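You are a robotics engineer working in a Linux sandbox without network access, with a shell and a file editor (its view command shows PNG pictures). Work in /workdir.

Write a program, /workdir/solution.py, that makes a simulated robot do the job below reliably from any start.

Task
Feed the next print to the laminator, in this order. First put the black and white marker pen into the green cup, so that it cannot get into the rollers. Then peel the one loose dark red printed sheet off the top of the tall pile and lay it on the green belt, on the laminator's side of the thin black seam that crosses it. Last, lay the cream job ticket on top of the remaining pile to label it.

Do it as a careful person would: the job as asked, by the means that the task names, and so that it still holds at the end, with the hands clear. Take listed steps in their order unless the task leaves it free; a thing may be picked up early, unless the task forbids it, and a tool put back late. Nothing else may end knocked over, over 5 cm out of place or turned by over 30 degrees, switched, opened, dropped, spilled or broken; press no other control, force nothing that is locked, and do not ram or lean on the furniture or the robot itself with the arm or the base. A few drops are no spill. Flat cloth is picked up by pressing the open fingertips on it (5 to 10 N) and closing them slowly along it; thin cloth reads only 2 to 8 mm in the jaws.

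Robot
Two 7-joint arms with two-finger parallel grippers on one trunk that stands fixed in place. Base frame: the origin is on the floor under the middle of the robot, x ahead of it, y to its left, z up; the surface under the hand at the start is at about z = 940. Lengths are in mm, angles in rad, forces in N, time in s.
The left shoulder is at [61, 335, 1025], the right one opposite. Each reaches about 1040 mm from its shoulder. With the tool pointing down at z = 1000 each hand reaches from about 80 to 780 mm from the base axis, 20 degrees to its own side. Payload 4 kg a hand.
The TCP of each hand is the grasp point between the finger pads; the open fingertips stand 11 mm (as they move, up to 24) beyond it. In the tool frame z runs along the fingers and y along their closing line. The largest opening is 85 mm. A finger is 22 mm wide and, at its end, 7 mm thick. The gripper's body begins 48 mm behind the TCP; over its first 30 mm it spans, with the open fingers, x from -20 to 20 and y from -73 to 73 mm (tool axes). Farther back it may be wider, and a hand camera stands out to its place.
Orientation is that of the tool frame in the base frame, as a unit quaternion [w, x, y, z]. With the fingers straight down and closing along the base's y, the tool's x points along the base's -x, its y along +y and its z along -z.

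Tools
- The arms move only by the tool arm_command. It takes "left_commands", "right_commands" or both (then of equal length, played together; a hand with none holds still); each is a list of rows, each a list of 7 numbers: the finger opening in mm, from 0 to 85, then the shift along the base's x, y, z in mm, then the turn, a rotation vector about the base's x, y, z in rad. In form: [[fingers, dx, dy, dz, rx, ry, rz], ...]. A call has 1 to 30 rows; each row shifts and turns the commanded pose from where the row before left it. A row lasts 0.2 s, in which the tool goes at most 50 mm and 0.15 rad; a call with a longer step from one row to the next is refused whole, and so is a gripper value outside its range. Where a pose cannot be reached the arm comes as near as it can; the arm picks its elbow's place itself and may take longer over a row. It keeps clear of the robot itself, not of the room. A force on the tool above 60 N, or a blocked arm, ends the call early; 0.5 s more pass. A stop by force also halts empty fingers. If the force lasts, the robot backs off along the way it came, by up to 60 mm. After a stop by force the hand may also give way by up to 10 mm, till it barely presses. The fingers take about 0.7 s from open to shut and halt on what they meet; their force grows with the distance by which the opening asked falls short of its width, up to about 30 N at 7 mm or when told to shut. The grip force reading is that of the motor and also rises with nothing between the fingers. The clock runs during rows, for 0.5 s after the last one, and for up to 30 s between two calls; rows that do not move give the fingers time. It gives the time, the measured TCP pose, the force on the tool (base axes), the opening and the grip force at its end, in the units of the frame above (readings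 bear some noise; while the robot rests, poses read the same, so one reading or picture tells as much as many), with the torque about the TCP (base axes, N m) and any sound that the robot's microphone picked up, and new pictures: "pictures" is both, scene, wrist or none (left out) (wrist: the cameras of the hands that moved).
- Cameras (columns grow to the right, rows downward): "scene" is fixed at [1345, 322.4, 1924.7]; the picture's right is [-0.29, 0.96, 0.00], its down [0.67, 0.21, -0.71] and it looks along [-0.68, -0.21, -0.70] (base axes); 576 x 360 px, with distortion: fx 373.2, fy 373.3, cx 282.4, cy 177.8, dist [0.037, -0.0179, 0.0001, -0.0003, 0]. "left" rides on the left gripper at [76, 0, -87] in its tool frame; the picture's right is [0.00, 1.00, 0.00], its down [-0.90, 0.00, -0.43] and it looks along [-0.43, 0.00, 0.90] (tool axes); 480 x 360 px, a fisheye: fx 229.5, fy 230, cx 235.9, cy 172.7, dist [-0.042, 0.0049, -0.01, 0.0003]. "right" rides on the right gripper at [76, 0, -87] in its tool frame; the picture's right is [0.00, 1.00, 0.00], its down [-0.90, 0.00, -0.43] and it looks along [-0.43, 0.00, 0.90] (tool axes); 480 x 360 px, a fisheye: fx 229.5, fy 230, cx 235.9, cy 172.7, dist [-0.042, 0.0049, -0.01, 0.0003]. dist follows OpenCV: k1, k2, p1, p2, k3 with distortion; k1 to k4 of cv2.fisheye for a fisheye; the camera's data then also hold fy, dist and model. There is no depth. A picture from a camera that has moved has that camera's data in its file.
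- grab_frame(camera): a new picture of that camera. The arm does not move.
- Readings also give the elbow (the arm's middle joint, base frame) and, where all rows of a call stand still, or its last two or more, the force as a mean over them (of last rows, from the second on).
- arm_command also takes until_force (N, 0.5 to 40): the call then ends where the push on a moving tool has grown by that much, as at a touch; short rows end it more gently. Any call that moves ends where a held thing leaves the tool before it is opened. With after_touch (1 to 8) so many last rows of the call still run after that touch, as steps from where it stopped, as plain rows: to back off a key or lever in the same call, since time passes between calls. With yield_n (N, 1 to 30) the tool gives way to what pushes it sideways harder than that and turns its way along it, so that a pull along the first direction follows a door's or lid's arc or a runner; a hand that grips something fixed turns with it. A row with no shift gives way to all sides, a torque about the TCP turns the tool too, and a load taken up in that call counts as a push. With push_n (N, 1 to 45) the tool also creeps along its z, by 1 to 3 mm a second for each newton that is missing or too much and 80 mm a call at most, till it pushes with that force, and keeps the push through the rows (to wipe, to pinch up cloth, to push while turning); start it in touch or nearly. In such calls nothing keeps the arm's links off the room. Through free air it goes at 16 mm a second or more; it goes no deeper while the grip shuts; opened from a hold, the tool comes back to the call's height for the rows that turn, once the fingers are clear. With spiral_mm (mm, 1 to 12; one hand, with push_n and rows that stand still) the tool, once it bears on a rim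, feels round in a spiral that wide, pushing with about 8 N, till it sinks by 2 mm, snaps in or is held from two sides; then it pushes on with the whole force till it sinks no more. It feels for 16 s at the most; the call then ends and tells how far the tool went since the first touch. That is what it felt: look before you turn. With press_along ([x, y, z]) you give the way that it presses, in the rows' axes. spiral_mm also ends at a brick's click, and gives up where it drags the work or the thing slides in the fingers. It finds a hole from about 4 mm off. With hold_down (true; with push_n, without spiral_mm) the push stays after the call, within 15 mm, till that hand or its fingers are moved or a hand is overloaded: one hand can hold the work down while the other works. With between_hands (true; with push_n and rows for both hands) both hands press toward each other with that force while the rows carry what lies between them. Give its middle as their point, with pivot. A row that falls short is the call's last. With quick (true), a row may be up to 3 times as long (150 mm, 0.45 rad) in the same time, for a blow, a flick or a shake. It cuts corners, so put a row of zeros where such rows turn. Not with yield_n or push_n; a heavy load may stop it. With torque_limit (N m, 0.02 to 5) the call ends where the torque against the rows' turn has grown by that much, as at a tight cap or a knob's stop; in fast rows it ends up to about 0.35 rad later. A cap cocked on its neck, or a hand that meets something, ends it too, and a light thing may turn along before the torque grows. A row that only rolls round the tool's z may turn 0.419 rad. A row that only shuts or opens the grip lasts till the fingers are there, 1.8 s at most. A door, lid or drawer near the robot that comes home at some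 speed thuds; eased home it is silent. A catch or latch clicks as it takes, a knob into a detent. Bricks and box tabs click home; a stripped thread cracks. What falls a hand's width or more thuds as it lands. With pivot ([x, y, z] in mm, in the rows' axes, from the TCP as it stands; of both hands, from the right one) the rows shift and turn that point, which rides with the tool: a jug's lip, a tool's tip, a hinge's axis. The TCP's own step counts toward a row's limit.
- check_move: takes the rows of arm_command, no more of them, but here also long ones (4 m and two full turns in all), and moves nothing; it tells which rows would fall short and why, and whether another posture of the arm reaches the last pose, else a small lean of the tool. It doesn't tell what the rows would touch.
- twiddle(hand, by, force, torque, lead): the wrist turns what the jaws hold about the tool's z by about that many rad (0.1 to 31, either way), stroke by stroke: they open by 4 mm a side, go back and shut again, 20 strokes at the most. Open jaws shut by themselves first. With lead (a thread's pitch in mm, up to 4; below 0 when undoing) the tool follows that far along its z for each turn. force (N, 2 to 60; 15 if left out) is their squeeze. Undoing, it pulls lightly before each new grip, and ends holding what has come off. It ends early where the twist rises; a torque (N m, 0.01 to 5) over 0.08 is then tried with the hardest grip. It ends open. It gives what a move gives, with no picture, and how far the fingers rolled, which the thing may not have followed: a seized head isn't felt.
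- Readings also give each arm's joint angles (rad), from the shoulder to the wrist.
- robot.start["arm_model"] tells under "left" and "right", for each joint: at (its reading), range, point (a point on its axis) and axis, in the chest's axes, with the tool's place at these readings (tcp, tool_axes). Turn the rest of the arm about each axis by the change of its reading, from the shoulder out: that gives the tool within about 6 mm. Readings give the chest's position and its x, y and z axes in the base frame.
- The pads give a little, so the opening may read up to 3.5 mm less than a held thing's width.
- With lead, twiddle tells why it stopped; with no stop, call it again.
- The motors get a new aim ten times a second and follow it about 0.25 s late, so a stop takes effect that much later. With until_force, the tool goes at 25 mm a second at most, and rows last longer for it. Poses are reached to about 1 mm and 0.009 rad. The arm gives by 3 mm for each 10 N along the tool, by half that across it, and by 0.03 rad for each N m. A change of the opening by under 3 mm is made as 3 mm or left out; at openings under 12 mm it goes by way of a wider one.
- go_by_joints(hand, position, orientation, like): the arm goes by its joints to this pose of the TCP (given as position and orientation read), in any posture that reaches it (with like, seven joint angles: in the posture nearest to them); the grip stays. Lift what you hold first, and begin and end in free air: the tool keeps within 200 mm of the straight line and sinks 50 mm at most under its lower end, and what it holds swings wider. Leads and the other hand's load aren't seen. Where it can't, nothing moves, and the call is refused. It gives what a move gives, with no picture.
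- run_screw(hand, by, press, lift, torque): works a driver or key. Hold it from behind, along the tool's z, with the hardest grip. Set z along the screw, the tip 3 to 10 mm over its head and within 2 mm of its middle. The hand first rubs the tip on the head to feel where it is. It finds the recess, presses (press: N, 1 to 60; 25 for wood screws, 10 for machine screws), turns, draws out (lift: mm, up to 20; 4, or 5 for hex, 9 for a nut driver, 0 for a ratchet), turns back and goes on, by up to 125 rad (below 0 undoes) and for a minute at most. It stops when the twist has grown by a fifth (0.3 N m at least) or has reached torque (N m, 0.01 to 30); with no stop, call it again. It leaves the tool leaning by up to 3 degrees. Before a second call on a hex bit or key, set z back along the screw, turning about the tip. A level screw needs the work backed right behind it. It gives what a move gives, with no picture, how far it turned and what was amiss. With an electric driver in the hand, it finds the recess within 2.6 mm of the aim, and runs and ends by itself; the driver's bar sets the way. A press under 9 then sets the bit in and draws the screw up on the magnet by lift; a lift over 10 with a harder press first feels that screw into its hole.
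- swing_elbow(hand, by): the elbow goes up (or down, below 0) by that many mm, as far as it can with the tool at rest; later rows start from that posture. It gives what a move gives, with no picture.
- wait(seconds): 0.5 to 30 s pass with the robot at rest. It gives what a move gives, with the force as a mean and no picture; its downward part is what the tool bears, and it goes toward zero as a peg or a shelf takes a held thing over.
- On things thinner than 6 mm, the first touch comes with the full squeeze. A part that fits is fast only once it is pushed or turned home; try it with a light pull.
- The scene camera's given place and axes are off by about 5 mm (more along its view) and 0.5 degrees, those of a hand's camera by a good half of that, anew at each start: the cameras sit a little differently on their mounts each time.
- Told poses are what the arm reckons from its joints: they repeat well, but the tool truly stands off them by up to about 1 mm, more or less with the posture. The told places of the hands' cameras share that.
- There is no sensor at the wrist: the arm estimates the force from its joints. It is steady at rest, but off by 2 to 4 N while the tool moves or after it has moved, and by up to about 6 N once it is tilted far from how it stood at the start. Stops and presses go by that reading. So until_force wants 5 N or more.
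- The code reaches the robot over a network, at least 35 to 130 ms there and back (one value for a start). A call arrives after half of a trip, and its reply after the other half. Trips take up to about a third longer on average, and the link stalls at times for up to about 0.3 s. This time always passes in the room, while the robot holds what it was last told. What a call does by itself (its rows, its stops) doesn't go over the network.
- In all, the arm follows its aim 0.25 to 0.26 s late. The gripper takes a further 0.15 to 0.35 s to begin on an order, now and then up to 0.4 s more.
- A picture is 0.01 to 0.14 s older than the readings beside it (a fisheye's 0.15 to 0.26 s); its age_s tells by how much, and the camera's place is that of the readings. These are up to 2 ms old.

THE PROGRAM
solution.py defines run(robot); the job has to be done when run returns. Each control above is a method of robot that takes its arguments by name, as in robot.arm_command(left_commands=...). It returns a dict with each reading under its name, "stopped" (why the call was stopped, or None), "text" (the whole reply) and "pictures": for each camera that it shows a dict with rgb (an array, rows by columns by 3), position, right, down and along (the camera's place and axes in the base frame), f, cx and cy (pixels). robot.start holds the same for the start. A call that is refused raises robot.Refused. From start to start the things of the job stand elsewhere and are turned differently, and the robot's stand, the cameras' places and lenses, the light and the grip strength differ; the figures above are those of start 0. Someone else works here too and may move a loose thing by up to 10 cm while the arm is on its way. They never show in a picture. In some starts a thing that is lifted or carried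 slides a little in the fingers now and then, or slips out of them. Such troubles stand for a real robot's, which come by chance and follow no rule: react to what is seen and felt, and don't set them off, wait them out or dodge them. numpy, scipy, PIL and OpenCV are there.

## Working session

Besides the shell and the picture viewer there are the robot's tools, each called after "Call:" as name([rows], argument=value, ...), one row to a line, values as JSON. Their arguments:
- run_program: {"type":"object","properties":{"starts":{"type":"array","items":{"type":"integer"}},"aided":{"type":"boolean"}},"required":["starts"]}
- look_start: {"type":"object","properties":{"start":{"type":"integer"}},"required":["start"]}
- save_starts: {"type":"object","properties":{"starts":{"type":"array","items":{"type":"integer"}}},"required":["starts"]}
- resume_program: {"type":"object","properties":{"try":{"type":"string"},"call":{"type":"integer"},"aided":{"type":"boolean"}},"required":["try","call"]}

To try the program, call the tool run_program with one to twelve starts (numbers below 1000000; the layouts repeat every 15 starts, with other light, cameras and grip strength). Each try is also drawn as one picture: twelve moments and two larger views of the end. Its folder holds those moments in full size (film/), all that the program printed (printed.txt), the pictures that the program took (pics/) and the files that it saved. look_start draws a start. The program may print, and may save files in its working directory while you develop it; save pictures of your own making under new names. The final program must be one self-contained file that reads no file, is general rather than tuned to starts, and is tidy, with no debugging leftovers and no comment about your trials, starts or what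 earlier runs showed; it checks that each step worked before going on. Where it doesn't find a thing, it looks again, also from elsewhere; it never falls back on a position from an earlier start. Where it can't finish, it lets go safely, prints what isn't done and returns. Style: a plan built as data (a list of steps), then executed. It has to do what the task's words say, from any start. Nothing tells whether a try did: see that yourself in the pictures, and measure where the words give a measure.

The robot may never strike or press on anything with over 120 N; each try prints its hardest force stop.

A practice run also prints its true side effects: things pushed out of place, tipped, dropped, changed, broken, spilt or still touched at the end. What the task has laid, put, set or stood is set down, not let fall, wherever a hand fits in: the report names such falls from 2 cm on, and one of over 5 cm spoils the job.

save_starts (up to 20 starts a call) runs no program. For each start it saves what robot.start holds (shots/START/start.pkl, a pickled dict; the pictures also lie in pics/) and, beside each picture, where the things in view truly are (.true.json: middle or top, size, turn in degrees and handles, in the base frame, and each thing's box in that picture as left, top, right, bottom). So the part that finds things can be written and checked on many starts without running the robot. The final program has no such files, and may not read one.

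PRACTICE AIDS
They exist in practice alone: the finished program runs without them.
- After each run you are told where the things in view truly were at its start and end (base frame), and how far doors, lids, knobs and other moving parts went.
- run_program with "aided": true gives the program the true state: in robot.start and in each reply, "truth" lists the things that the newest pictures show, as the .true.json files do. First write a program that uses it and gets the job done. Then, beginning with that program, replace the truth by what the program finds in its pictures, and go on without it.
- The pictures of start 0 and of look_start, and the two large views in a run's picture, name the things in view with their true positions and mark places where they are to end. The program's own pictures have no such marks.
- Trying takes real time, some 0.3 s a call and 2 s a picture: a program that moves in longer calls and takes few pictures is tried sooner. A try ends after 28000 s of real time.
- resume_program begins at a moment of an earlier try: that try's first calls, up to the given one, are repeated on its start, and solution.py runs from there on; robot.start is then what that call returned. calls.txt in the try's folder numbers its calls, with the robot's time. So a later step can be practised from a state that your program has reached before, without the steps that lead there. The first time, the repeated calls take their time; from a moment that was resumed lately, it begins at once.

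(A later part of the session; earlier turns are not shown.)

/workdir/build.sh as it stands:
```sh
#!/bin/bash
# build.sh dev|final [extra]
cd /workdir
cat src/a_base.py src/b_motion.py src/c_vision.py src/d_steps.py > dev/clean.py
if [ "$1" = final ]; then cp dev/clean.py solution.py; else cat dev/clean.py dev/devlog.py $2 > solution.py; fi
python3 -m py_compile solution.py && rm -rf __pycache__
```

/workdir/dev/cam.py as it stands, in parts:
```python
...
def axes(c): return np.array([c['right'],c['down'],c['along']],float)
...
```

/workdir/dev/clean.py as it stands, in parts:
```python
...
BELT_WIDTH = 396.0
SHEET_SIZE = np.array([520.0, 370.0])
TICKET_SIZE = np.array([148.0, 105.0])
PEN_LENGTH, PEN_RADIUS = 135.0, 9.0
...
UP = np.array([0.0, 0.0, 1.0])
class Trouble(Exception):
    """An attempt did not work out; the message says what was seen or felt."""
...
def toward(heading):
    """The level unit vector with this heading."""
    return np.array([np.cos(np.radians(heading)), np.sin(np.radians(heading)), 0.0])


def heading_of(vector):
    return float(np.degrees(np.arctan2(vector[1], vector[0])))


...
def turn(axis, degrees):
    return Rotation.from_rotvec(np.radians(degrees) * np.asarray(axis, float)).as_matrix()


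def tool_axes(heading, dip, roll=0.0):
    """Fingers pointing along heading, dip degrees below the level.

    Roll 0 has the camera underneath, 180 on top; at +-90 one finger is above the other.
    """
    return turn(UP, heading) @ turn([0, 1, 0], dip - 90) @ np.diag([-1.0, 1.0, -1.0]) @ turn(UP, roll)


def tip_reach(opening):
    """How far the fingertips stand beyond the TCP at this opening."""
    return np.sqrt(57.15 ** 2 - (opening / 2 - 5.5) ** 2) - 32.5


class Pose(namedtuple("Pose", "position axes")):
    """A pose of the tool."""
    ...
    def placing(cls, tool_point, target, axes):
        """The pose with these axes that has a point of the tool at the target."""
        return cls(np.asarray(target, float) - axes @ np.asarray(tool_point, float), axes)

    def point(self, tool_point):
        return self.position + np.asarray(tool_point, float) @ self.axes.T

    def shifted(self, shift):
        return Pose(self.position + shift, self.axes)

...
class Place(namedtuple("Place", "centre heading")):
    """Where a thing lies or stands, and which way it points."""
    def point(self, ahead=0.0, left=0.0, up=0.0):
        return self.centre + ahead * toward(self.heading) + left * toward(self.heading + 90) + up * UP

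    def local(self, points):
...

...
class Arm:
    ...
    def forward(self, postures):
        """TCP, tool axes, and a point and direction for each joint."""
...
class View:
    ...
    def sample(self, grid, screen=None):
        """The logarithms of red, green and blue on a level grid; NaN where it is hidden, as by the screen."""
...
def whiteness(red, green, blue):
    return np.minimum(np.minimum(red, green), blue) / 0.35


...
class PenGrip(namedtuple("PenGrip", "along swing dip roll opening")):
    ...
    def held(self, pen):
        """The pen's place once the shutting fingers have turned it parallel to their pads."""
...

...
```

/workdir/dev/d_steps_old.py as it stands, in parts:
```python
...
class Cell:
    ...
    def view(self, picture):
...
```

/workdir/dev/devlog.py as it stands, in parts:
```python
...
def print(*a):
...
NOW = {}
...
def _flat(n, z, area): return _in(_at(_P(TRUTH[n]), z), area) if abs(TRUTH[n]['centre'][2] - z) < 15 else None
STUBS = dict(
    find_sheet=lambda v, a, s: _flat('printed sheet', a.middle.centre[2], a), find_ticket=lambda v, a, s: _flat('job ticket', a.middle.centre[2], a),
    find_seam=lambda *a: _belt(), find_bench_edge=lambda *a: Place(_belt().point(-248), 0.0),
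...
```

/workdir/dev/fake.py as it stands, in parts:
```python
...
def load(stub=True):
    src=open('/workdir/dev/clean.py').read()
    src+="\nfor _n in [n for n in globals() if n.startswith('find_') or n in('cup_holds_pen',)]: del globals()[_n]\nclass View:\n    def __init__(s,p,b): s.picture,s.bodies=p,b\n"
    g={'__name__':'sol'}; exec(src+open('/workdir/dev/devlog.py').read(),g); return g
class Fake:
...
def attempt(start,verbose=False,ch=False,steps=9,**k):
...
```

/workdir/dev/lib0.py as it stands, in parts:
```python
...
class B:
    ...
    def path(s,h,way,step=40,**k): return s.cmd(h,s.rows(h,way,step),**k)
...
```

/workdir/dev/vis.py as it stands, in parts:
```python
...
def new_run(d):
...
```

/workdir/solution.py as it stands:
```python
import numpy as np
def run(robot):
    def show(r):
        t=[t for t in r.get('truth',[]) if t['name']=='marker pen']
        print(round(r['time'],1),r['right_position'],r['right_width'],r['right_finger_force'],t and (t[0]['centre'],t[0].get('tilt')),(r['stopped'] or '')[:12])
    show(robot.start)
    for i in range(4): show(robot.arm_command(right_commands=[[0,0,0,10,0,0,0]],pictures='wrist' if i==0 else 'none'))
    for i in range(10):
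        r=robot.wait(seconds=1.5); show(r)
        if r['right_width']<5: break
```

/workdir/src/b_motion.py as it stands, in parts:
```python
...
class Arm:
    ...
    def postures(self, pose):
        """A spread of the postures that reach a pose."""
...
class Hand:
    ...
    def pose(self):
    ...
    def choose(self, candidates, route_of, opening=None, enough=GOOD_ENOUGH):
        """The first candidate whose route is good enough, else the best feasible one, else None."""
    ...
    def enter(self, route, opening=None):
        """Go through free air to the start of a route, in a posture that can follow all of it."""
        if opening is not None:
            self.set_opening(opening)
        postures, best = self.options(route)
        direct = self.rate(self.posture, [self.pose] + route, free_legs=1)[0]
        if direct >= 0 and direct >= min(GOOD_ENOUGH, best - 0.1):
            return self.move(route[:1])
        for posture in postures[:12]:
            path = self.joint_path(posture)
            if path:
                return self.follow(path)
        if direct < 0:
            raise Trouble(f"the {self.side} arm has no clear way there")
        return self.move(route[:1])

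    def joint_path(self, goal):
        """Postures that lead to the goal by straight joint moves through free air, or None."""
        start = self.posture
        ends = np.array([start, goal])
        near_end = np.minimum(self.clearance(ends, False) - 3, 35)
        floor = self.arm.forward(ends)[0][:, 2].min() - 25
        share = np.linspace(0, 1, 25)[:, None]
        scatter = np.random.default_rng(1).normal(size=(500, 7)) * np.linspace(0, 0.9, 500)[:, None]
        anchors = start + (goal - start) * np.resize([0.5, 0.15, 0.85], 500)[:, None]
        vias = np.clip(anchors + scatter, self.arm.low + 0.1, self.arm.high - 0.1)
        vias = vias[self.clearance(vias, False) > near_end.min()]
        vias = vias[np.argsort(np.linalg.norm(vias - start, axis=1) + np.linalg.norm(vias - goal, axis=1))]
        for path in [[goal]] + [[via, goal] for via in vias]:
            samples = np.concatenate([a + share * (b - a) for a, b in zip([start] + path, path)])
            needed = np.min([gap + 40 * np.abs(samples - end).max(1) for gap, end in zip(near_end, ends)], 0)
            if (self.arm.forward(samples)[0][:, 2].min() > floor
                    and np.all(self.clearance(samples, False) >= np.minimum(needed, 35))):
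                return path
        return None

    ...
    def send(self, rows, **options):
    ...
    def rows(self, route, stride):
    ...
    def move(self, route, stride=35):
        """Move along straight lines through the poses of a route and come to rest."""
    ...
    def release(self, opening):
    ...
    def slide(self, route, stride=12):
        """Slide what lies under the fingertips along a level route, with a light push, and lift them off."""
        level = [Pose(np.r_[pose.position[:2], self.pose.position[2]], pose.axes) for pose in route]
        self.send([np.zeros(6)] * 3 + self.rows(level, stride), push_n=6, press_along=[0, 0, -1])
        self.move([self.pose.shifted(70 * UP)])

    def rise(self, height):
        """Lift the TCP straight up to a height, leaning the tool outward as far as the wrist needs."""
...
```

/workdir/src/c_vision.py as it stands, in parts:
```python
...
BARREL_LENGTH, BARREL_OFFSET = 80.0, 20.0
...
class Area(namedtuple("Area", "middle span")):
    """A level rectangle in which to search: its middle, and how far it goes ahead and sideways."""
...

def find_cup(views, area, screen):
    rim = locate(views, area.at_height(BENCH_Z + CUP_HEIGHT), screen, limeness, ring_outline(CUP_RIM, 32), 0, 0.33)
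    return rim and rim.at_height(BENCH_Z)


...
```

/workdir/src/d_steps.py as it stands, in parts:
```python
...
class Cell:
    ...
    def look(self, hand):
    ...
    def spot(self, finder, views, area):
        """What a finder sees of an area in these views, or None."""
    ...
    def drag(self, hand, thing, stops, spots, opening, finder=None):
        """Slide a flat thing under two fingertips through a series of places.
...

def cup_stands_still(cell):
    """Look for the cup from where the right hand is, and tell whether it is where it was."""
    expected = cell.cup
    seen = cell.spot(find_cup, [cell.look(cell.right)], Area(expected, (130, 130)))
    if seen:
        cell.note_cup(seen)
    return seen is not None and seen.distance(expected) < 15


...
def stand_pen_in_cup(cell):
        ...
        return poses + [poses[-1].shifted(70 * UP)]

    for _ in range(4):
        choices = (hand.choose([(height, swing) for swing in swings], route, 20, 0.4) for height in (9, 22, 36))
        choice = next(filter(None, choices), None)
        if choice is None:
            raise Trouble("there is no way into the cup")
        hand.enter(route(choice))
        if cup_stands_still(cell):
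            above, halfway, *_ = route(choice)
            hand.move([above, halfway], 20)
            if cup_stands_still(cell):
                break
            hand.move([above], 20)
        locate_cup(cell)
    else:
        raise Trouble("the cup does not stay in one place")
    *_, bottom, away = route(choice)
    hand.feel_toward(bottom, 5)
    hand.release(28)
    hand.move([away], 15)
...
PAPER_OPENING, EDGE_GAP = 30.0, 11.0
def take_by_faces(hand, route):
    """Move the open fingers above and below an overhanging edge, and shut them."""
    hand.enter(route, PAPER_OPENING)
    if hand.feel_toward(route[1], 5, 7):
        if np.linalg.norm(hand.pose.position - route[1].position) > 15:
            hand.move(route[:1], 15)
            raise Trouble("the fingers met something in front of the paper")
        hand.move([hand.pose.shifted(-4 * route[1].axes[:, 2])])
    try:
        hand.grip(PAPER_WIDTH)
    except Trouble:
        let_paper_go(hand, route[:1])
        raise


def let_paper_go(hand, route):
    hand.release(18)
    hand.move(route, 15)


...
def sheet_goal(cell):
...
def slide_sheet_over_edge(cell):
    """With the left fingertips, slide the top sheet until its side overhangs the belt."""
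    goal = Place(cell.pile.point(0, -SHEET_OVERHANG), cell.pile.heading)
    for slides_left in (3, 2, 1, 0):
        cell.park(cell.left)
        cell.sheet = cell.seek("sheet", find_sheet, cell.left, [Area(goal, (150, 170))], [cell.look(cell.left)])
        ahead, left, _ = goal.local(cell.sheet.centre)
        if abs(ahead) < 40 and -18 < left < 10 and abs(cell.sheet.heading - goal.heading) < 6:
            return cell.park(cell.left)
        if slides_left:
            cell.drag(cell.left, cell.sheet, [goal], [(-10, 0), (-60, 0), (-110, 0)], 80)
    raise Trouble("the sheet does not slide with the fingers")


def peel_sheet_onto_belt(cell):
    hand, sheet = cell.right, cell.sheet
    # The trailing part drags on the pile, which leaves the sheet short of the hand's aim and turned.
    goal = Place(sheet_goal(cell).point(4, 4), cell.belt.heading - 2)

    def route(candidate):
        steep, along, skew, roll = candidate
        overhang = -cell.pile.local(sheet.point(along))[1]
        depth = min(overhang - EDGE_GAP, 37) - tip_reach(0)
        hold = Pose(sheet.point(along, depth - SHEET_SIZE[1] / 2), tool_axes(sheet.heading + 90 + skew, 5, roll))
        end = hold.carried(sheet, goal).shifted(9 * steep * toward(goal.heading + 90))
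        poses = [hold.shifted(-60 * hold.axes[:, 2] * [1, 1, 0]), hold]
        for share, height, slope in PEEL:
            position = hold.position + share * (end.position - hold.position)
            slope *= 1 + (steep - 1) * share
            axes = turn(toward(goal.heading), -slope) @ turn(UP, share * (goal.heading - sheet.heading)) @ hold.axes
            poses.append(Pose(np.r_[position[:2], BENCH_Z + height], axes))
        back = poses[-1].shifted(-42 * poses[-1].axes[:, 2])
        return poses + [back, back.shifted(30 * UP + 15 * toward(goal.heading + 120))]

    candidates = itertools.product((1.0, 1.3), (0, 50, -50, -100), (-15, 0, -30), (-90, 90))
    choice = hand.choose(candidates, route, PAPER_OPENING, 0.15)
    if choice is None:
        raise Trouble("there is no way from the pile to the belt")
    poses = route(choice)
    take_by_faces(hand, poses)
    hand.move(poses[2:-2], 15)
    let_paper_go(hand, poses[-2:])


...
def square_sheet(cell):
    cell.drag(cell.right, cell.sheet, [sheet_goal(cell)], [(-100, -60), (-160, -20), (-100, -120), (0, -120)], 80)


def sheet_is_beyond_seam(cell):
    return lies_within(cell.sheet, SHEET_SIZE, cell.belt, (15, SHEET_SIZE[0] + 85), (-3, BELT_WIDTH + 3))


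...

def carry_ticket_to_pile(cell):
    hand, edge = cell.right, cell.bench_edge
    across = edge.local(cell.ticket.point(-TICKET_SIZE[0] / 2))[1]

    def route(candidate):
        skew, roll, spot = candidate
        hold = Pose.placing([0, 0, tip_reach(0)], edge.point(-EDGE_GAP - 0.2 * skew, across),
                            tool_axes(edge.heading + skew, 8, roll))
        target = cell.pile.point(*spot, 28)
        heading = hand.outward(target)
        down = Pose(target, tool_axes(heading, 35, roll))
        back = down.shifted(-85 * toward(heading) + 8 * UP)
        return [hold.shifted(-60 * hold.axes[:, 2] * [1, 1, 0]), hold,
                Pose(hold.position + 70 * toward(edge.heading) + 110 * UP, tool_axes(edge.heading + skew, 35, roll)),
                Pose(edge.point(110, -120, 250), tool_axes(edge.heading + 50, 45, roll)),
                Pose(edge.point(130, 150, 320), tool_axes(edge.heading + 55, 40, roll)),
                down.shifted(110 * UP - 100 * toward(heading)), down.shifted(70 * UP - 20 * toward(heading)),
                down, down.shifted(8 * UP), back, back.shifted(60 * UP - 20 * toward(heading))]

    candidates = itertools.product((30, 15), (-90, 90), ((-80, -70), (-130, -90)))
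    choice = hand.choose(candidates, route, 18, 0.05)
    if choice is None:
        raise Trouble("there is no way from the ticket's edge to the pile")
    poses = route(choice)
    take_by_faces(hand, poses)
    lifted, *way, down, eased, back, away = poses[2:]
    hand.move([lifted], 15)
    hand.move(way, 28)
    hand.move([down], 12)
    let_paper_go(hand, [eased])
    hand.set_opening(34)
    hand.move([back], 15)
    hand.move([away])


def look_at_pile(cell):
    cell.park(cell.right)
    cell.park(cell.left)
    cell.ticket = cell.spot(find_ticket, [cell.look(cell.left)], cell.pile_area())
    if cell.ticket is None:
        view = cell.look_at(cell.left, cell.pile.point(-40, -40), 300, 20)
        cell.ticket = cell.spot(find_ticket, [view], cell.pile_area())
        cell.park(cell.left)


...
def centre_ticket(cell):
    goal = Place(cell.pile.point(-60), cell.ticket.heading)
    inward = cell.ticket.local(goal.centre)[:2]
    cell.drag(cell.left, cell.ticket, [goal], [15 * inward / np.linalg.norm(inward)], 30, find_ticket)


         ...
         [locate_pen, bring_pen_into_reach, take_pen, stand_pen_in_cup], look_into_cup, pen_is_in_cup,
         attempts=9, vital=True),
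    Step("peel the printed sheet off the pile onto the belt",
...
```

```bash
cd /workdir && python3 - <<'E'
p='src/b_motion.py'; s=open(p).read()
s=s.replace('''        self.move([self.pose.shifted(70 * UP)])

    def rise''','''        # Paper coming off the fingertips may count as the loss of a held thing, which is no fault here.
        self.send(self.rows([self.pose.shifted(25 * UP)], 12) + [np.zeros(6)])
        self.move([self.pose.shifted(45 * UP)])

    def rise''')
open(p,'w').write(s)
p='src/d_steps.py'; s=open(p).read()
s=s.replace("[(-10, 0), (-60, 0), (-110, 0)], 80)","[(-10, 0), (-60, 0), (-110, 0)], 68)")
s=s.replace('''    cell.drag(cell.right, cell.sheet, [sheet_goal(cell)], [(-100, -60), (-160, -20), (-100, -120), (0, -120)], 80)
''','''    spots = [(-20, -20), (-100, -60), (-160, -20), (-100, -120), (0, -120)]
    cell.drag(cell.right, cell.sheet, [sheet_goal(cell)], spots, 68)
''')
s=s.replace("(15, SHEET_SIZE[0] + 85), (-3, BELT_WIDTH + 3))","(15, SHEET_SIZE[0] + 85), (-5, BELT_WIDTH + 5))")
old=s[s.index('def carry_ticket_to_pile'):s.index('def look_at_pile')]
new='''def carry_ticket_to_pile(cell):
    """Lay the ticket on the side of the pile, with the held end overhanging so that the fingers come free."""
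    hand, edge = cell.right, cell.bench_edge
    across = edge.local(cell.ticket.point(-TICKET_SIZE[0] / 2))[1]

    def at_edge(rim, skew, roll):
        return Pose.placing([0, 0, tip_reach(0)], rim.point(-EDGE_GAP - 0.2 * abs(skew)),
                            tool_axes(rim.heading + skew, 8, roll))

    def route(candidate):
        skew, roll, along, pile_skew = candidate
        hold = at_edge(Place(edge.point(0, across), edge.heading), skew, roll)
        down = at_edge(Place(cell.pile.point(along, -SHEET_SIZE[1] / 2, 3), cell.pile.heading + 90), pile_skew, roll)
        heading = heading_of(down.axes[:, 2])
        back = down.shifted(-55 * toward(heading))
        return [hold.shifted(-60 * toward(edge.heading + skew)), hold,
                Pose(hold.position + 70 * toward(edge.heading) + 110 * UP, tool_axes(edge.heading + skew, 35, roll)),
                Pose(edge.point(110, -120, 250), tool_axes(edge.heading + 50, 45, roll)),
                Pose(down.position + 110 * UP - 110 * toward(heading - 30), tool_axes(heading - 20, 25, roll)),
                down.shifted(55 * UP), down, back, back.shifted(60 * UP)]

    candidates = itertools.product((30, 15), (-90, 90), (-50, 0, -110), (0, -15))
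    choice = hand.choose(candidates, route, 18, 0.05)
    if choice is None:
        raise Trouble("there is no way from the ticket's edge to the pile")
    before, hold, lifted, *way, down, back, away = route(choice)
    take_by_faces(hand, route(choice))
    hand.move([lifted], 15)
    hand.move(way, 28)
    hand.move([down], 10)
    hand.release(PAPER_OPENING)
    hand.move([back, away], 15)


'''
new=new.replace("before, hold, lifted, *way, down, back, away = route(choice)\n    take_by_faces(hand, route(choice))","poses = route(choice)\n    lifted, *way, down, back, away = poses[2:]\n    take_by_faces(hand, poses)")
s=s.replace(old,new)
s=s.replace('''        let_paper_go(hand, route[:1])
        raise


def let_paper_go(hand, route):
    hand.release(18)
    hand.move(route, 15)
''','''        let_paper_go(hand, PAPER_OPENING, route[:1])
        raise


def let_paper_go(hand, opening, route):
    hand.release(opening)
    hand.move(route, 15)
''')
s=s.replace("    let_paper_go(hand, poses[-2:])","    let_paper_go(hand, 18, poses[-2:])")
s=s.replace("    hand.release(PAPER_OPENING)\n    hand.move([back, away], 15)","    let_paper_go(hand, PAPER_OPENING, [back, away])")
s=s.replace("goal = Place(cell.pile.point(-60), cell.ticket.heading)","goal = Place(cell.pile.point(-20), cell.ticket.heading)")
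s=s.replace("attempts=9,","attempts=20,")
open(p,'w').write(s)
E
./build.sh dev && (python3 dev/fake.py 0 9 2 4 5 6 7 & python3 dev/fake.py 1 3 8 10 11 12 13 14; wait) | sed -E 's/clr=([0-9]+) .*left\(\(-10,0\)/clr=\1 /' | cut -c1-220
```

```text
0  t=184 clr=15 ,0,75,180) right(1.0,0,0,-90) right((-20,-20),0,75,180) right((22,0),0,90,0) right(30,-90,-50,0) left(array([13.3,6.9]),0,75,180)  
1  t=199 clr=14 ,0,60,180) right(1.0,50,-15,-90) right((-20,-20),0,60,180) right((22,0),0,75,180) right(30,-90,-50,0) left(array([13.3,6.9]),0,60,180)  
3  t=189 clr=15 ,0,75,180) right(1.0,0,0,-90) right((-20,-20),0,75,180) right((22,0),0,90,180) right(30,-90,-50,0) left(array([13.3,6.9]),0,75,180)  
9  t=214 clr=17 ,0,60,180) right(1.3,50,-15,-90) right((-20,-20),0,60,180) right((22,0),0,75,180) right(30,-90,-50,0) left(array([13.3,6.9]),0,60,180)  
8  t=212 clr=15 ,0,75,180) right(1.0,0,0,-90) right((-20,-20),0,75,180) right((22,0),0,90,180) right(30,-90,-50,0) left(array([13.3,6.9]),0,75,180)  
2  t=209 clr=15 ,0,75,180) right(1.0,0,0,-90) right((-20,-20),0,75,180) right((22,0),0,90,180) right(30,-90,-50,0) left(array([13.3,6.9]),0,75,180)  
10  t=210 clr=15 ,0,75,180) right(1.0,0,0,-90) right((-20,-20),0,75,180) right((22,0),0,90,180) right(30,-90,-50,0) left(array([13.3,6.9]),0,75,180)  
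4  t=205 clr=15 ,0,75,180) right(1.0,0,0,-90) right((-20,-20),0,75,180) right((22,0),0,90,0) right(30,-90,-50,0) left(array([13.3,6.9]),0,75,180)  
11  t=181 clr=15 ,0,75,180) right(1.0,0,0,-90) right((-20,-20),0,75,180) right((22,0),0,90,180) right(30,-90,-50,0) left(array([13.3,6.9]),0,75,180)  
5  t=184 clr=15 ,0,75,180) right(1.0,0,0,-90) right((-20,-20),0,75,180) right((22,0),0,90,180) right(30,-90,-50,0) left(array([13.3,6.9]),0,75,180)  
6  t=185 clr=15 ,0,75,180) right(1.0,0,0,-90) right((-20,-20),0,75,180) right((22,0),0,90,180) right(30,-90,-50,0) left(array([13.3,6.9]),0,75,180)  
12  t=198 clr=15 ,0,75,180) right(1.0,0,0,-90) right((-20,-20),0,75,180) right((22,0),0,90,180) right(30,-90,-50,0) left(array([13.3,6.9]),0,75,180)  
7  t=198 clr=15 ,0,75,180) right(1.0,0,0,-90) right((-20,-20),0,75,180) right((22,0),0,90,180) right(30,-90,-50,0) left(array([13.3,6.9]),0,75,180)  
13  t=190 clr=15 ,0,75,180) right(1.0,0,0,-90) right((-20,-20),0,75,180) right((22,0),0,90,180) right(30,-90,-50,0) left(array([13.3,6.9]),0,75,180)  
14  t=201 clr=15 ,0,75,180) right(1.0,0,0,-90) right((-20,-20),0,75,180) right((22,0),0,90,180) right(30,-90,-50,0) left(array([13.3,6.9]),0,75,180)  
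```

```bash
cd /workdir && cat > dev/path.py <<'E'
import sys; sys.path.insert(0,'/workdir/dev')
import fake, numpy as np
P=[]
_g=fake.Fake.go_by_joints; _a=fake.Fake.arm_command
def rec(s,h,q0):
    if s.held and s.held[1]=='marker pen' and s.held[0]==h:
        p,R=s.arm[h].forward(np.linspace(q0,s.q[h],20))[:2]; off=np.array(s.T['feed belt']['top'])-[710,59,940]
        P.append(p+R@s.held[2].mean(0)-off)
def g(s,hand,**k):
    q0=s.q[hand].copy(); r=_g(s,hand,**k); rec(s,hand,q0); return r
def a(s,**k):
    h='left' if k.get('left_commands') else 'right'; q0=s.q[h].copy(); r=_a(s,**k); rec(s,h,q0); return r
fake.Fake.go_by_joints=g; fake.Fake.arm_command=a
for n in map(int,sys.argv[1:]):
    P.clear(); fake.attempt(n,steps=2); A=np.concatenate(P); print(n,A.min(0).round(),A.max(0).round(),len(P),flush=True)
E
(python3 dev/path.py 0 1 2 3 4 5 6 7 & python3 dev/path.py 8 9 10 11 12 13 14; wait) | sort -n
```

```text
0 [ 467. -201.  949.] [ 624.   -1. 1206.] 8
1 [ 494. -472.  949.] [ 662.  157. 1776.] 9
2 [ 488. -207.  949.] [ 669.  136. 1211.] 13
3 [ 529. -187.  949.] [ 694.  171. 1223.] 9
4 [ 430. -273.  949.] [ 690.  111. 1377.] 9
5 [ 590. -353.  949.] [ 648.  -32. 1274.] 8
6 [ 602. -395.  949.] [ 761.    0. 1654.] 8
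7 [ 488. -335.  949.] [ 688.  166. 1216.] 14
8 [ 488. -333.  949.] [ 620.   32. 1206.] 14
9 [ 488. -245.  949.] [ 734.   39. 1288.] 14
10 [ 488. -174.  949.] [ 636.   40. 1209.] 13
11 [ 557. -196.  949.] [ 581.  141. 1197.] 8
12 [ 460. -226.  949.] [ 591.  204. 1206.] 9
13 [ 494. -181.  949.] [ 536.  -51. 1392.] 8
14 [ 506. -242.  947.] [ 747.   -5. 1382.] 8
```

```bash
cd /workdir && python3 - <<'E'
p='src/b_motion.py'; s=open(p).read()
s=s.replace('''        for posture in postures[:12]:
            path = self.joint_path(posture)
''','''        for headroom, posture in itertools.product((90, 220, np.inf) if self.holding else [np.inf], postures[:12]):
            path = self.joint_path(posture, headroom)
''')
s=s.replace('''    def joint_path(self, goal):
        """Postures that lead to the goal by straight joint moves through free air, or None."""''','''    def joint_path(self, goal, headroom):
        """Postures that lead to the goal by straight joint moves through free air, or None.

        On the way, the hand rises above the higher end by no more than the headroom.
        """''')
s=s.replace('''        floor = self.arm.forward(ends)[0][:, 2].min() - 25
''','''        floor, ceiling = np.sort(self.arm.forward(ends)[0][:, 2]) + [-25, headroom]
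''')
s=s.replace('''            if (self.arm.forward(samples)[0][:, 2].min() > floor
                    and np.all''','''            heights = self.arm.forward(samples)[0][:, 2]
            if (floor < heights.min() and heights.max() < ceiling
                    and np.all''')
open(p,'w').write(s)
E
./build.sh dev; time (python3 dev/path.py 1 4 6 5 & python3 dev/path.py 9 13 14; wait) | sort -n
```

```text
1 [ 517. -365.  949.] [ 656.  170. 1338.] 9
4 [ 455. -222.  949.] [ 684.  111. 1209.] 9
5 [ 423. -353.  949.] [ 648.  -32. 1232.] 8
6 [ 598. -246.  949.] [ 707.   99. 1279.] 9
9 [ 488. -245.  949.] [ 734.   39. 1288.] 14
13 [ 202. -181.  949.] [ 523.  160. 1213.] 8
14 [ 506. -242.  947.] [ 745.   -5. 1323.] 8
real	0m15.033s
user	0m27.380s
sys	0m0.062s
```

```bash
cd /workdir && python3 - <<'E'
p='src/b_motion.py'; s=open(p).read()
s=s.replace("headroom, posture in itertools.product((90, 220, np.inf)","leeway, posture in itertools.product((100, 200, np.inf)").replace("self.joint_path(posture, headroom)","self.joint_path(posture, leeway)").replace("def joint_path(self, goal, headroom)","def joint_path(self, goal, leeway)")
s=s.replace("On the way, the hand rises above the higher end by no more than the headroom.","The hand strays from the box between its two ends by no more than the leeway, and hardly sinks.")
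s=s.replace("floor, ceiling = np.sort(self.arm.forward(ends)[0][:, 2]) + [-25, headroom]","low, high = np.sort(self.arm.forward(ends)[0], 0) + [[-leeway, -leeway, -25], [leeway] * 3]")
s=s.replace('''            heights = self.arm.forward(samples)[0][:, 2]
            if (floor < heights.min() and heights.max() < ceiling
''','''            track = self.arm.forward(samples)[0]
            if (np.all((low < track) & (track < high))
''')
open(p,'w').write(s)
E
./build.sh dev; time (python3 dev/path.py 0 1 2 3 4 5 6 7 & python3 dev/path.py 8 9 10 11 12 13 14; wait) | sort -n
```

```text
0 [ 467. -201.  949.] [ 624.   -1. 1206.] 8
1 [ 513. -365.  949.] [ 657.  172. 1342.] 9
2 [ 488. -207.  949.] [ 669.  136. 1211.] 13
3 [ 529. -187.  949.] [ 694.  171. 1223.] 9
4 [ 455. -222.  949.] [ 684.  111. 1209.] 9
5 [ 590. -353.  949.] [ 648.  -32. 1274.] 8
6 [ 598. -246.  949.] [ 707.   99. 1279.] 9
7 [ 488. -335.  949.] [ 688.  166. 1216.] 14
8 [ 488. -333.  949.] [ 620.   32. 1206.] 14
9 [ 488. -245.  949.] [ 734.   39. 1288.] 14
10 [ 488. -174.  949.] [ 636.   40. 1209.] 13
11 [ 557. -196.  949.] [ 581.  141. 1197.] 8
12 [ 460. -226.  949.] [ 591.  204. 1206.] 9
13 [ 494. -181.  949.] [ 536.  -51. 1392.] 8
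14 [ 506. -242.  947.] [ 740.   -5. 1335.] 8
real	0m30.580s
user	0m56.498s
sys	0m0.111s
```

```bash
cd /workdir && cat > dev/held.py <<'E'
import sys; sys.path.insert(0,'/workdir/dev')
from vis import *
T=[]
for d in sys.argv[1:]:
    V=new_run(d); vs=[v for v in V if v.m['action']=='stand_pen_in_cup']
    if not vs: continue
    v=vs[0]; pose=Pose(np.array(v.m['pose'][0]),np.array(v.m['pose'][1])); L=np.array(v.m['load'])[:,:3]
    a,b=pose.point(L[[0,-1]]); capfar=np.linalg.norm(L[-1])>np.linalg.norm(L[0]); near,tip=(a,b) if capfar else (b,a)
    u=(tip-near)/np.linalg.norm(tip-near); n=v.position-near; n-=n@u*u; n/=np.linalg.norm(n); w=np.cross(n,u)
    s=np.arange(0,200.); grid=near+9*n+s[None,:,None]*u+np.arange(-25,26.)[:,None,None]*w
    im=np.nan_to_num(np.exp(np.moveaxis(v.sample(grid),0,-1))-15); im=np.clip(im,0,255).astype(np.uint8)[...,::-1].copy()
    e=87.5 if capfar else 127.5; im[:6,int(e)]=(0,0,255); T.append(cv2.resize(im,None,fx=2,fy=2))
    wh=np.nanmean(whiteness(*v.sample(grid[22:29])),0); fall=np.convolve(np.nan_to_num(wh,nan=np.nanmin(wh)),np.r_[[-1]*6,[1]*6]/6,'same')
    print(d[-11:],capfar,'end',np.argmax(fall[30:170])+30-e,'fall',fall[30:170].max().round(1),'truth',((np.array(v.m['truth']['marker pen']['centre'])-(a+b)/2)@np.array([u,w,n]).T).round())
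T+= [T[0]*0]*(-len(T)%3); cv2.imwrite('dev/o.png',np.vstack([np.hstack(T[i:i+3]) for i in range(0,len(T),3)]))
E
python3 dev/held.py runs/011_* runs/012_* 2>&1 | grep -v -i warn
```

```text
  wh=np.nanmean(whiteness(*v.sample(grid[22:29])),0); fall=np.convolve(np.nan_to_num(wh,nan=np.nanmin(wh)),np.r_[[-1]*6,[1]*6]/6,'same')
011_start18 False end -3.5 fall 3.4 truth [-2. -1.  0.]
011_start22 True end -1.5 fall 3.2 truth [-2. -3. -1.]
011_start24 True end -2.5 fall 3.4 truth [-1. -3. -1.]
011_start26 False end -3.5 fall 3.2 truth [-5.  1.  0.]
011_start27 True end -2.5 fall 3.2 truth [-1. -3.  0.]
011_start28 True end 2.5 fall 3.1 truth [-3. -2.  4.]
012_start17 False end -2.5 fall 3.2 truth [-6.  0. -0.]
012_start24 True end 1.5 fall 3.2 truth [ 0. -4.  0.]
012_start26 False end -2.5 fall 3.2 truth [-4.  1.  0.]
012_start28 True end 0.5 fall 3.4 truth [-1. -0.  0.]
```

View /workdir/dev/o.png

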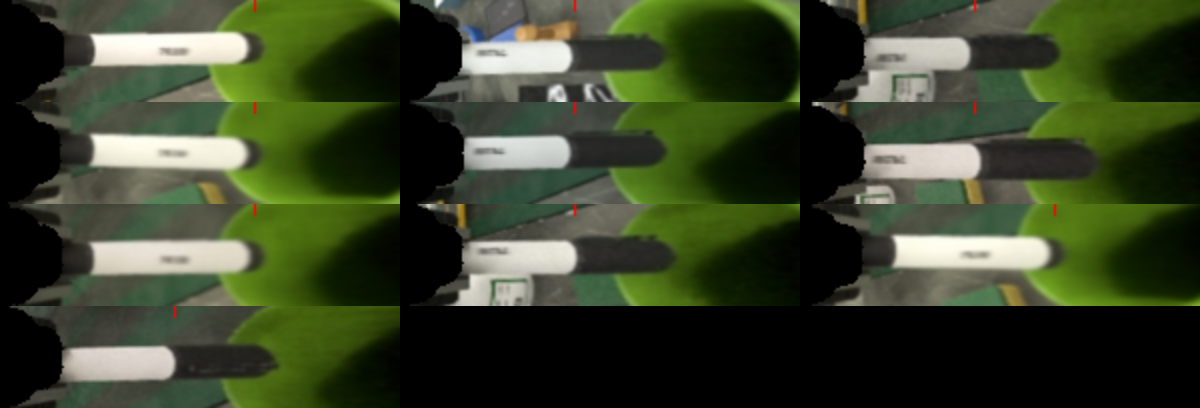

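```bash
cd /workdir && python3 - <<'E'
p='src/c_vision.py'; s=open(p).read()
s=s.replace('''def find_cup(''','''def pen_is_held_at(view, butt, cap):
    """Whether the white barrel of the pen in the fingers stops where it would with its ends at these points."""
    barrel = (butt + cap) / 2 - BARREL_OFFSET * (cap - butt) / PEN_LENGTH
    near, tip = sorted((butt, cap), key=lambda end: np.linalg.norm(end - view.position))
    expected = np.linalg.norm(barrel - near) + BARREL_LENGTH / 2
    along = (tip - near) / PEN_LENGTH
    across = np.cross(along, view.position - near)
    across /= np.linalg.norm(across)
    distances = np.arange(40, 180)
    top = near + PEN_RADIUS * np.cross(across, along) + distances[:, None] * along
    white = whiteness(*view.sample(np.array([top + aside * across for aside in (-3, 0, 3)]))).mean(0)
    fall = np.nan_to_num(np.convolve(white, np.repeat([-1, 1], 6), "same"))
    return bool(abs(distances[6 + np.argmax(fall[6:-6])] - expected) < 0.12 * expected)


def find_cup(''')
open(p,'w').write(s)
p='src/d_steps.py'; s=open(p).read()
s=s.replace('''def cup_stands_still(cell):
    """Look for the cup from where the right hand is, and tell whether it is where it was."""
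    expected = cell.cup
    seen = cell.spot(find_cup, [cell.look(cell.right)], Area(expected, (130, 130)))''','''def cup_stands_still(cell, view):
    """Look for the cup in a view, and tell whether it is where it was."""
    expected = cell.cup
    seen = cell.spot(find_cup, [view], Area(expected, (130, 130)))''')
s=s.replace('''        if cup_stands_still(cell):
            above, halfway, *_ = route(choice)
            hand.move([above, halfway], 20)
            if cup_stands_still(cell):
''','''        view = cell.look(hand)
        if not pen_is_held_at(view, *hand.pose.point(hand.load[[0, -1], :3])):
            raise Trouble("the pen has slid in the fingers")
        if cup_stands_still(cell, view):
            above, halfway, *_ = route(choice)
            hand.move([above, halfway], 20)
            if cup_stands_still(cell, cell.look(hand)):
''')
open(p,'w').write(s)
p='dev/devlog.py'; s=open(p).read()
s=s.replace("STUBS = dict(\n","STUBS = dict(pen_is_held_at=lambda *a: True,\n"); open(p,'w').write(s)
p='dev/fake.py'; s=open(p).read()
s=s.replace("in('cup_holds_pen',)","in('cup_holds_pen','pen_is_held_at')"); open(p,'w').write(s)
E
cat > dev/held2.py <<'E'
import sys; sys.path.insert(0,'/workdir/dev')
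from vis import *
for d in sys.argv[1:]:
    v=[v for v in new_run(d) if v.m['action']=='stand_pen_in_cup'][0]; pose=Pose(np.array(v.m['pose'][0]),np.array(v.m['pose'][1])); L=np.array(v.m['load'])[[0,-1],:3]
    c=np.array([-5,0,20])
    print(d[-11:],''.join('Y' if pen_is_held_at(v,*pose.point((L-c)@turn([0,1,0],a).T+c)) else '.' for a in range(-30,31,5)))
E
python3 dev/held2.py runs/011_* runs/012_*
cat > dev/x_slid.py <<'E'

_held = pen_is_held_at
def pen_is_held_at(*a):
    NOW['held'] = NOW.get('held', 0) + 1
    return _held(*a) and NOW['held'] > 1
E
./build.sh dev dev/x_slid.py; python3 dev/fake.py 0 9 | cut -c1-50,200-
```

```text
011_start18 YY...YYY.....
011_start22 ....YYYYYYY..
011_start24 ....YYYYYYYYY
011_start26 YY...YYY.....
011_start27 ....YYYYYY...
011_start28 .....YYYYYYYY
012_start17 YY...YYY.....
012_start24 .....YYYYYYYY
012_start26 YY...YYY.....
012_start28 .....YYYYYYYY
0  t=184 clr=15 right(-47.5,0,40,180,46) right(-4713.3,6.9]),0,75,180)  
9  t=214 clr=17 right((0,0,70,180,46.0),0) right(-rray([13.3,6.9]),0,60,180)  
```

Call:
run_program(starts=[24,21,16], aided=true)

```text
start 24: the program ran to its end; ended at 758 s after 356 calls; force stops 0; side effects: none; picture: runs/014_start24/film.png
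truly, at the start (base frame, mm): marker pen middle [692.0, -58.0, 949.0], turned 57.0 degrees; green plastic cup middle [668.0, -281.0, 1015.0], turned -97.0 degrees; printed sheet middle [626.0, 398.0, 1162.0], its own corners [[371.0, 590.0, 1163.0], [361.0, 220.0, 1162.0], [881.0, 206.0, 1162.0], [891.0, 576.0, 1163.0]], 100% lying open; feed belt top [760.0, 9.0, 940.0], turned -90.0 degrees; job ticket middle [350.0, -280.0, 940.0], its own corners [[282.0, -220.0, 940.0], [271.0, -324.0, 940.0], [418.0, -340.0, 940.0], [429.0, -236.0, 940.0]], 100% lying open; top print stack top [626.0, 398.0, 1160.0], turned -90.0 degrees; emergency stop middle [332.0, 499.0, 969.0], slid to 0.0 (shut 0.0, open 7.0); bottle cap middle [545.0, -385.0, 1168.0], turned -90.0 degrees; speed knob middle [336.0, 566.0, 950.0], turned to 0.0 degrees (shut -135.0, open 135.0); water bottle middle [545.0, -385.0, 1056.0], turned -90.0 degrees; green start button middle [393.0, 566.0, 955.0], slid to -0.0 (shut 0.0, open 5.0); red stop button middle [393.0, 509.0, 955.0], slid to -0.0 (shut 0.0, open 5.0); paper slip middle [309.0, 338.0, 940.0], its own corners [[304.0, 358.0, 940.0], [304.0, 318.0, 940.0], [315.0, 318.0, 940.0], [315.0, 358.0, 940.0]], 100% lying open; flattened black plastic bag middle [572.0, -600.0, 943.0], its own corners [[457.0, -517.0, 940.0], [487.0, -710.0, 948.0], [688.0, -683.0, 940.0], [658.0, -490.0, 948.0]], 97% lying open; stack of printed sheets middle [628.0, 398.0, 1144.0], turned -91.0 degrees; stack of printed sheets middle [656.0, 394.0, 1113.0], turned -90.0 degrees
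truly, at the end (base frame, mm): marker pen middle [681.0, -282.0, 1011.0], turned 10.0 degrees; green plastic cup middle [668.0, -281.0, 1015.0], turned -97.0 degrees; printed sheet middle [763.0, 7.0, 940.0], its own corners [[504.0, 194.0, 940.0], [501.0, -176.0, 940.0], [1021.0, -180.0, 940.0], [1024.0, 190.0, 940.0]], 100% lying open; feed belt top [760.0, 9.0, 940.0], turned -90.0 degrees; job ticket middle [607.0, 399.0, 1161.0], its own corners [[524.0, 363.0, 1160.0], [614.0, 309.0, 1160.0], [690.0, 435.0, 1161.0], [600.0, 490.0, 1161.0]], 100% lying open; top print stack top [626.0, 398.0, 1160.0], turned -90.0 degrees; bottle cap middle [545.0, -385.0, 1168.0], turned -90.0 degrees; stack of printed sheets middle [628.0, 398.0, 1144.0], turned -91.0 degrees; emergency stop middle [332.0, 499.0, 969.0], slid to 0.0 (shut 0.0, open 7.0); water bottle middle [545.0, -385.0, 1056.0], turned -90.0 degrees; stack of printed sheets middle [656.0, 394.0, 1113.0], turned -90.0 degrees; speed knob middle [336.0, 566.0, 950.0], turned to 0.0 degrees (shut -135.0, open 135.0)
truly, parts that move: emergency stop slides from 0 (shut) to 7 (open) mm: 0 at the start, 0 to 0 on the way, 0 at the end; speed knob turns from -135 (shut) to 135 (open) degrees: 0 at the start, 0 to 0 on the way, 0 at the end; green start button slides from 0 (shut) to 5 (open) mm: -0 at the start, -0 to -0 on the way, -0 at the end; red stop button slides from 0 (shut) to 5 (open) mm: -0 at the start, -0 to -0 on the way, -0 at the end; conveyor belt slides from -3 (shut) to 3 (open) mm: -0 at the start, -0 to -0 on the way, 0 at the end; spray bottle trigger turns from 0 (shut) to 20 (open) degrees: -0 at the start, -0 to -0 on the way, -0 at the end; main switch turns from 0 (shut) to 90 (open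) degrees: 90 at the start, 90 to 90 on the way, 90 at the end; roller guard turns from 0 (shut) to 110 (open) degrees: -0 at the start, -0 to -0 on the way, -0 at the end
While trying to put the marker pen into the cup: stopped (right hand): the held thing left the tool; the commanded pose is now the measured one @26
While trying to put the marker pen into the cup: the pen has slid in the fingers @64
While trying to put the marker pen into the cup: stopped (right hand): the held thing left the tool; the commanded pose is now the measured one @90
While trying to put the marker pen into the cup: stopped in row 5 (right hand): the held thing left the tool; the commanded pose is now the measured one @110
While trying to put the marker pen into the cup: stopped (right hand): the held thing left the tool; the commanded pose is now the measured one @143
While trying to put the marker pen into the cup: stopped in row 5 (right hand): the held thing left the tool; the commanded pose is now the measured one @159
While trying to put the marker pen into the cup: stopped (right hand): the held thing left the tool; the commanded pose is now the measured one @179
While trying to put the marker pen into the cup: stopped in row 5 (right hand): the held thing left the tool; the commanded pose is now the measured one @209
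While trying to put the marker pen into the cup: stopped (right hand): the held thing left the tool; the commanded pose is now the measured one @227
While trying to put the marker pen into the cup: stopped in row 4 (right hand): the held thing left the tool; the commanded pose is now the measured one @247
Done. @346
wall 809 cpu 27 @346

start 21: the program ran to its end; ended at 259 s after 117 calls; force stops 0; side effects: none; picture: runs/014_start21/film.png
truly, at the start (base frame, mm): marker pen middle [704.0, 0.0, 949.0], turned 175.0 degrees; green plastic cup middle [599.0, -245.0, 1015.0], turned -20.0 degrees; printed sheet middle [576.0, 448.0, 1161.0], its own corners [[321.0, 640.0, 1161.0], [311.0, 270.0, 1160.0], [831.0, 256.0, 1160.0], [841.0, 626.0, 1161.0]], 100% lying open; feed belt top [710.0, 59.0, 940.0], turned -90.0 degrees; job ticket middle [300.0, -230.0, 940.0], its own corners [[232.0, -170.0, 940.0], [221.0, -274.0, 940.0], [368.0, -290.0, 940.0], [379.0, -186.0, 940.0]], 100% lying open; top print stack top [576.0, 448.0, 1160.0], turned -90.0 degrees; bottle cap middle [495.0, -335.0, 1168.0], turned -90.0 degrees; water bottle middle [495.0, -335.0, 1056.0], turned -90.0 degrees; stack of printed sheets middle [606.0, 444.0, 1113.0], turned -90.0 degrees; stack of printed sheets middle [609.0, 443.0, 1081.0], turned -90.0 degrees; stack of printed sheets middle [578.0, 448.0, 1144.0], turned -91.0 degrees; waste paper pad middle [582.0, 382.0, 953.0], turned -90.0 degrees; stack of printed sheets middle [608.0, 444.0, 1049.0], turned -90.0 degrees; waste paper pad middle [572.0, 406.0, 966.0], turned -91.0 degrees; stack of printed sheets middle [606.0, 443.0, 1017.0], turned -90.0 degrees; stack of printed sheets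 middle [604.0, 444.0, 986.0], turned -90.0 degrees
truly, at the end (base frame, mm): marker pen middle [610.0, -251.0, 1011.0], turned -16.0 degrees; green plastic cup middle [599.0, -245.0, 1015.0], turned -20.0 degrees; printed sheet middle [706.0, 60.0, 940.0], its own corners [[445.0, 243.0, 940.0], [448.0, -127.0, 940.0], [968.0, -122.0, 940.0], [965.0, 248.0, 940.0]], 100% lying open; feed belt top [710.0, 59.0, 940.0], turned -90.0 degrees; job ticket middle [556.0, 444.0, 1161.0], its own corners [[471.0, 412.0, 1160.0], [558.0, 353.0, 1160.0], [641.0, 476.0, 1161.0], [554.0, 535.0, 1161.0]], 100% lying open; top print stack top [576.0, 448.0, 1160.0], turned -90.0 degrees; bottle cap middle [495.0, -335.0, 1168.0], turned -90.0 degrees; stack of printed sheets middle [578.0, 448.0, 1144.0], turned -91.0 degrees; water bottle middle [495.0, -335.0, 1056.0], turned -90.0 degrees; stack of printed sheets middle [606.0, 444.0, 1113.0], turned -90.0 degrees; emergency stop middle [282.0, 549.0, 969.0], slid to 0.0 (shut 0.0, open 7.0); stack of printed sheets middle [609.0, 443.0, 1081.0], turned -90.0 degrees; paper slip middle [259.0, 388.0, 940.0], its own corners [[254.0, 408.0, 940.0], [254.0, 368.0, 940.0], [265.0, 368.0, 940.0], [265.0, 408.0, 940.0]], 100% lying open
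truly, parts that move: emergency stop slides from 0 (shut) to 7 (open) mm: 0 at the start, 0 to 0 on the way, 0 at the end; conveyor belt slides from -3 (shut) to 3 (open) mm: -0 at the start, -0 to -0 on the way, 0 at the end; spray bottle trigger turns from 0 (shut) to 20 (open) degrees: -0 at the start, -0 to -0 on the way, -0 at the end; main switch turns from 0 (shut) to 90 (open) degrees: 90 at the start, 90 to 90 on the way, 90 at the end; pressure lever turns from 0 (shut) to 55 (open) degrees: -0 at the start, -0 to -0 on the way, -0 at the end; roller guard turns from 0 (shut) to 110 (open) degrees: -0 at the start, -0 to -0 on the way, -0 at the end; hot roller turns from 0 (shut) to 360 (open) degrees: 0 at the start, 0 to 0 on the way, 0 at the end
While trying to put the marker pen into the cup: the pen has slid in the fingers @25
Done. @115
wall 360 cpu 10 @115

start 16: the program ran to its end; ended at 265 s after 116 calls; force stops 0; side effects: none; picture: runs/014_start16/film.png
truly, at the start (base frame, mm): marker pen middle [577.0, 152.0, 949.0], turned 27.0 degrees; green plastic cup middle [672.0, -366.0, 1015.0], turned 27.0 degrees; printed sheet middle [626.0, 448.0, 1161.0], its own corners [[371.0, 640.0, 1161.0], [361.0, 270.0, 1160.0], [881.0, 256.0, 1160.0], [891.0, 626.0, 1161.0]], 100% lying open; feed belt top [760.0, 59.0, 940.0], turned -90.0 degrees; job ticket middle [350.0, -230.0, 940.0], its own corners [[282.0, -170.0, 940.0], [271.0, -274.0, 940.0], [418.0, -290.0, 940.0], [429.0, -186.0, 940.0]], 100% lying open; top print stack top [626.0, 448.0, 1160.0], turned -90.0 degrees; bottle cap middle [545.0, -335.0, 1168.0], turned -90.0 degrees; water bottle middle [545.0, -335.0, 1056.0], turned -90.0 degrees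; stack of printed sheets middle [656.0, 444.0, 1113.0], turned -90.0 degrees; stack of printed sheets middle [628.0, 448.0, 1144.0], turned -91.0 degrees; stack of printed sheets middle [659.0, 443.0, 1081.0], turned -90.0 degrees; waste paper pad middle [632.0, 382.0, 953.0], turned -90.0 degrees; stack of printed sheets middle [658.0, 444.0, 1049.0], turned -90.0 degrees; waste paper pad middle [622.0, 406.0, 966.0], turned -91.0 degrees; stack of printed sheets middle [656.0, 443.0, 1017.0], turned -90.0 degrees; stack of printed sheets middle [654.0, 444.0, 986.0], turned -90.0 degrees
truly, at the end (base frame, mm): marker pen middle [684.0, -359.0, 1012.0], turned -157.0 degrees; green plastic cup middle [672.0, -366.0, 1015.0], turned 27.0 degrees; printed sheet middle [749.0, 61.0, 940.0], its own corners [[487.0, 242.0, 940.0], [491.0, -128.0, 940.0], [1011.0, -121.0, 940.0], [1007.0, 249.0, 940.0]], 100% lying open; feed belt top [760.0, 59.0, 940.0], turned -90.0 degrees; job ticket middle [605.0, 447.0, 1161.0], its own corners [[520.0, 415.0, 1160.0], [608.0, 356.0, 1160.0], [690.0, 479.0, 1161.0], [603.0, 538.0, 1161.0]], 100% lying open; top print stack top [626.0, 448.0, 1160.0], turned -90.0 degrees; bottle cap middle [545.0, -335.0, 1168.0], turned -90.0 degrees; stack of printed sheets middle [628.0, 448.0, 1144.0], turned -91.0 degrees; water bottle middle [545.0, -335.0, 1056.0], turned -90.0 degrees; emergency stop middle [332.0, 549.0, 969.0], slid to 0.0 (shut 0.0, open 7.0); paper slip middle [309.0, 388.0, 940.0], its own corners [[304.0, 408.0, 940.0], [304.0, 368.0, 940.0], [315.0, 368.0, 940.0], [315.0, 408.0, 940.0]], 100% lying open; stack of printed sheets middle [656.0, 444.0, 1113.0], turned -90.0 degrees
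truly, parts that move: emergency stop slides from 0 (shut) to 7 (open) mm: 0 at the start, 0 to 0 on the way, 0 at the end; conveyor belt slides from -3 (shut) to 3 (open) mm: 0 at the start, 0 to 0 on the way, 0 at the end; spray bottle trigger turns from 0 (shut) to 20 (open) degrees: -0 at the start, -0 to -0 on the way, -0 at the end; main switch turns from 0 (shut) to 90 (open) degrees: 90 at the start, 90 to 90 on the way, 90 at the end; heater switch turns from 0 (shut) to 90 (open) degrees: 90 at the start, 90 to 90 on the way, 90 at the end; roller guard turns from 0 (shut) to 110 (open) degrees: -0 at the start, -0 to -0 on the way, -0 at the end; pressure lever turns from 0 (shut) to 55 (open) degrees: -0 at the start, -0 to -0 on the way, -0 at the end
While trying to put the marker pen into the cup: the pen has slid in the fingers @25
Done. @116
wall 359 cpu 13 @116
```

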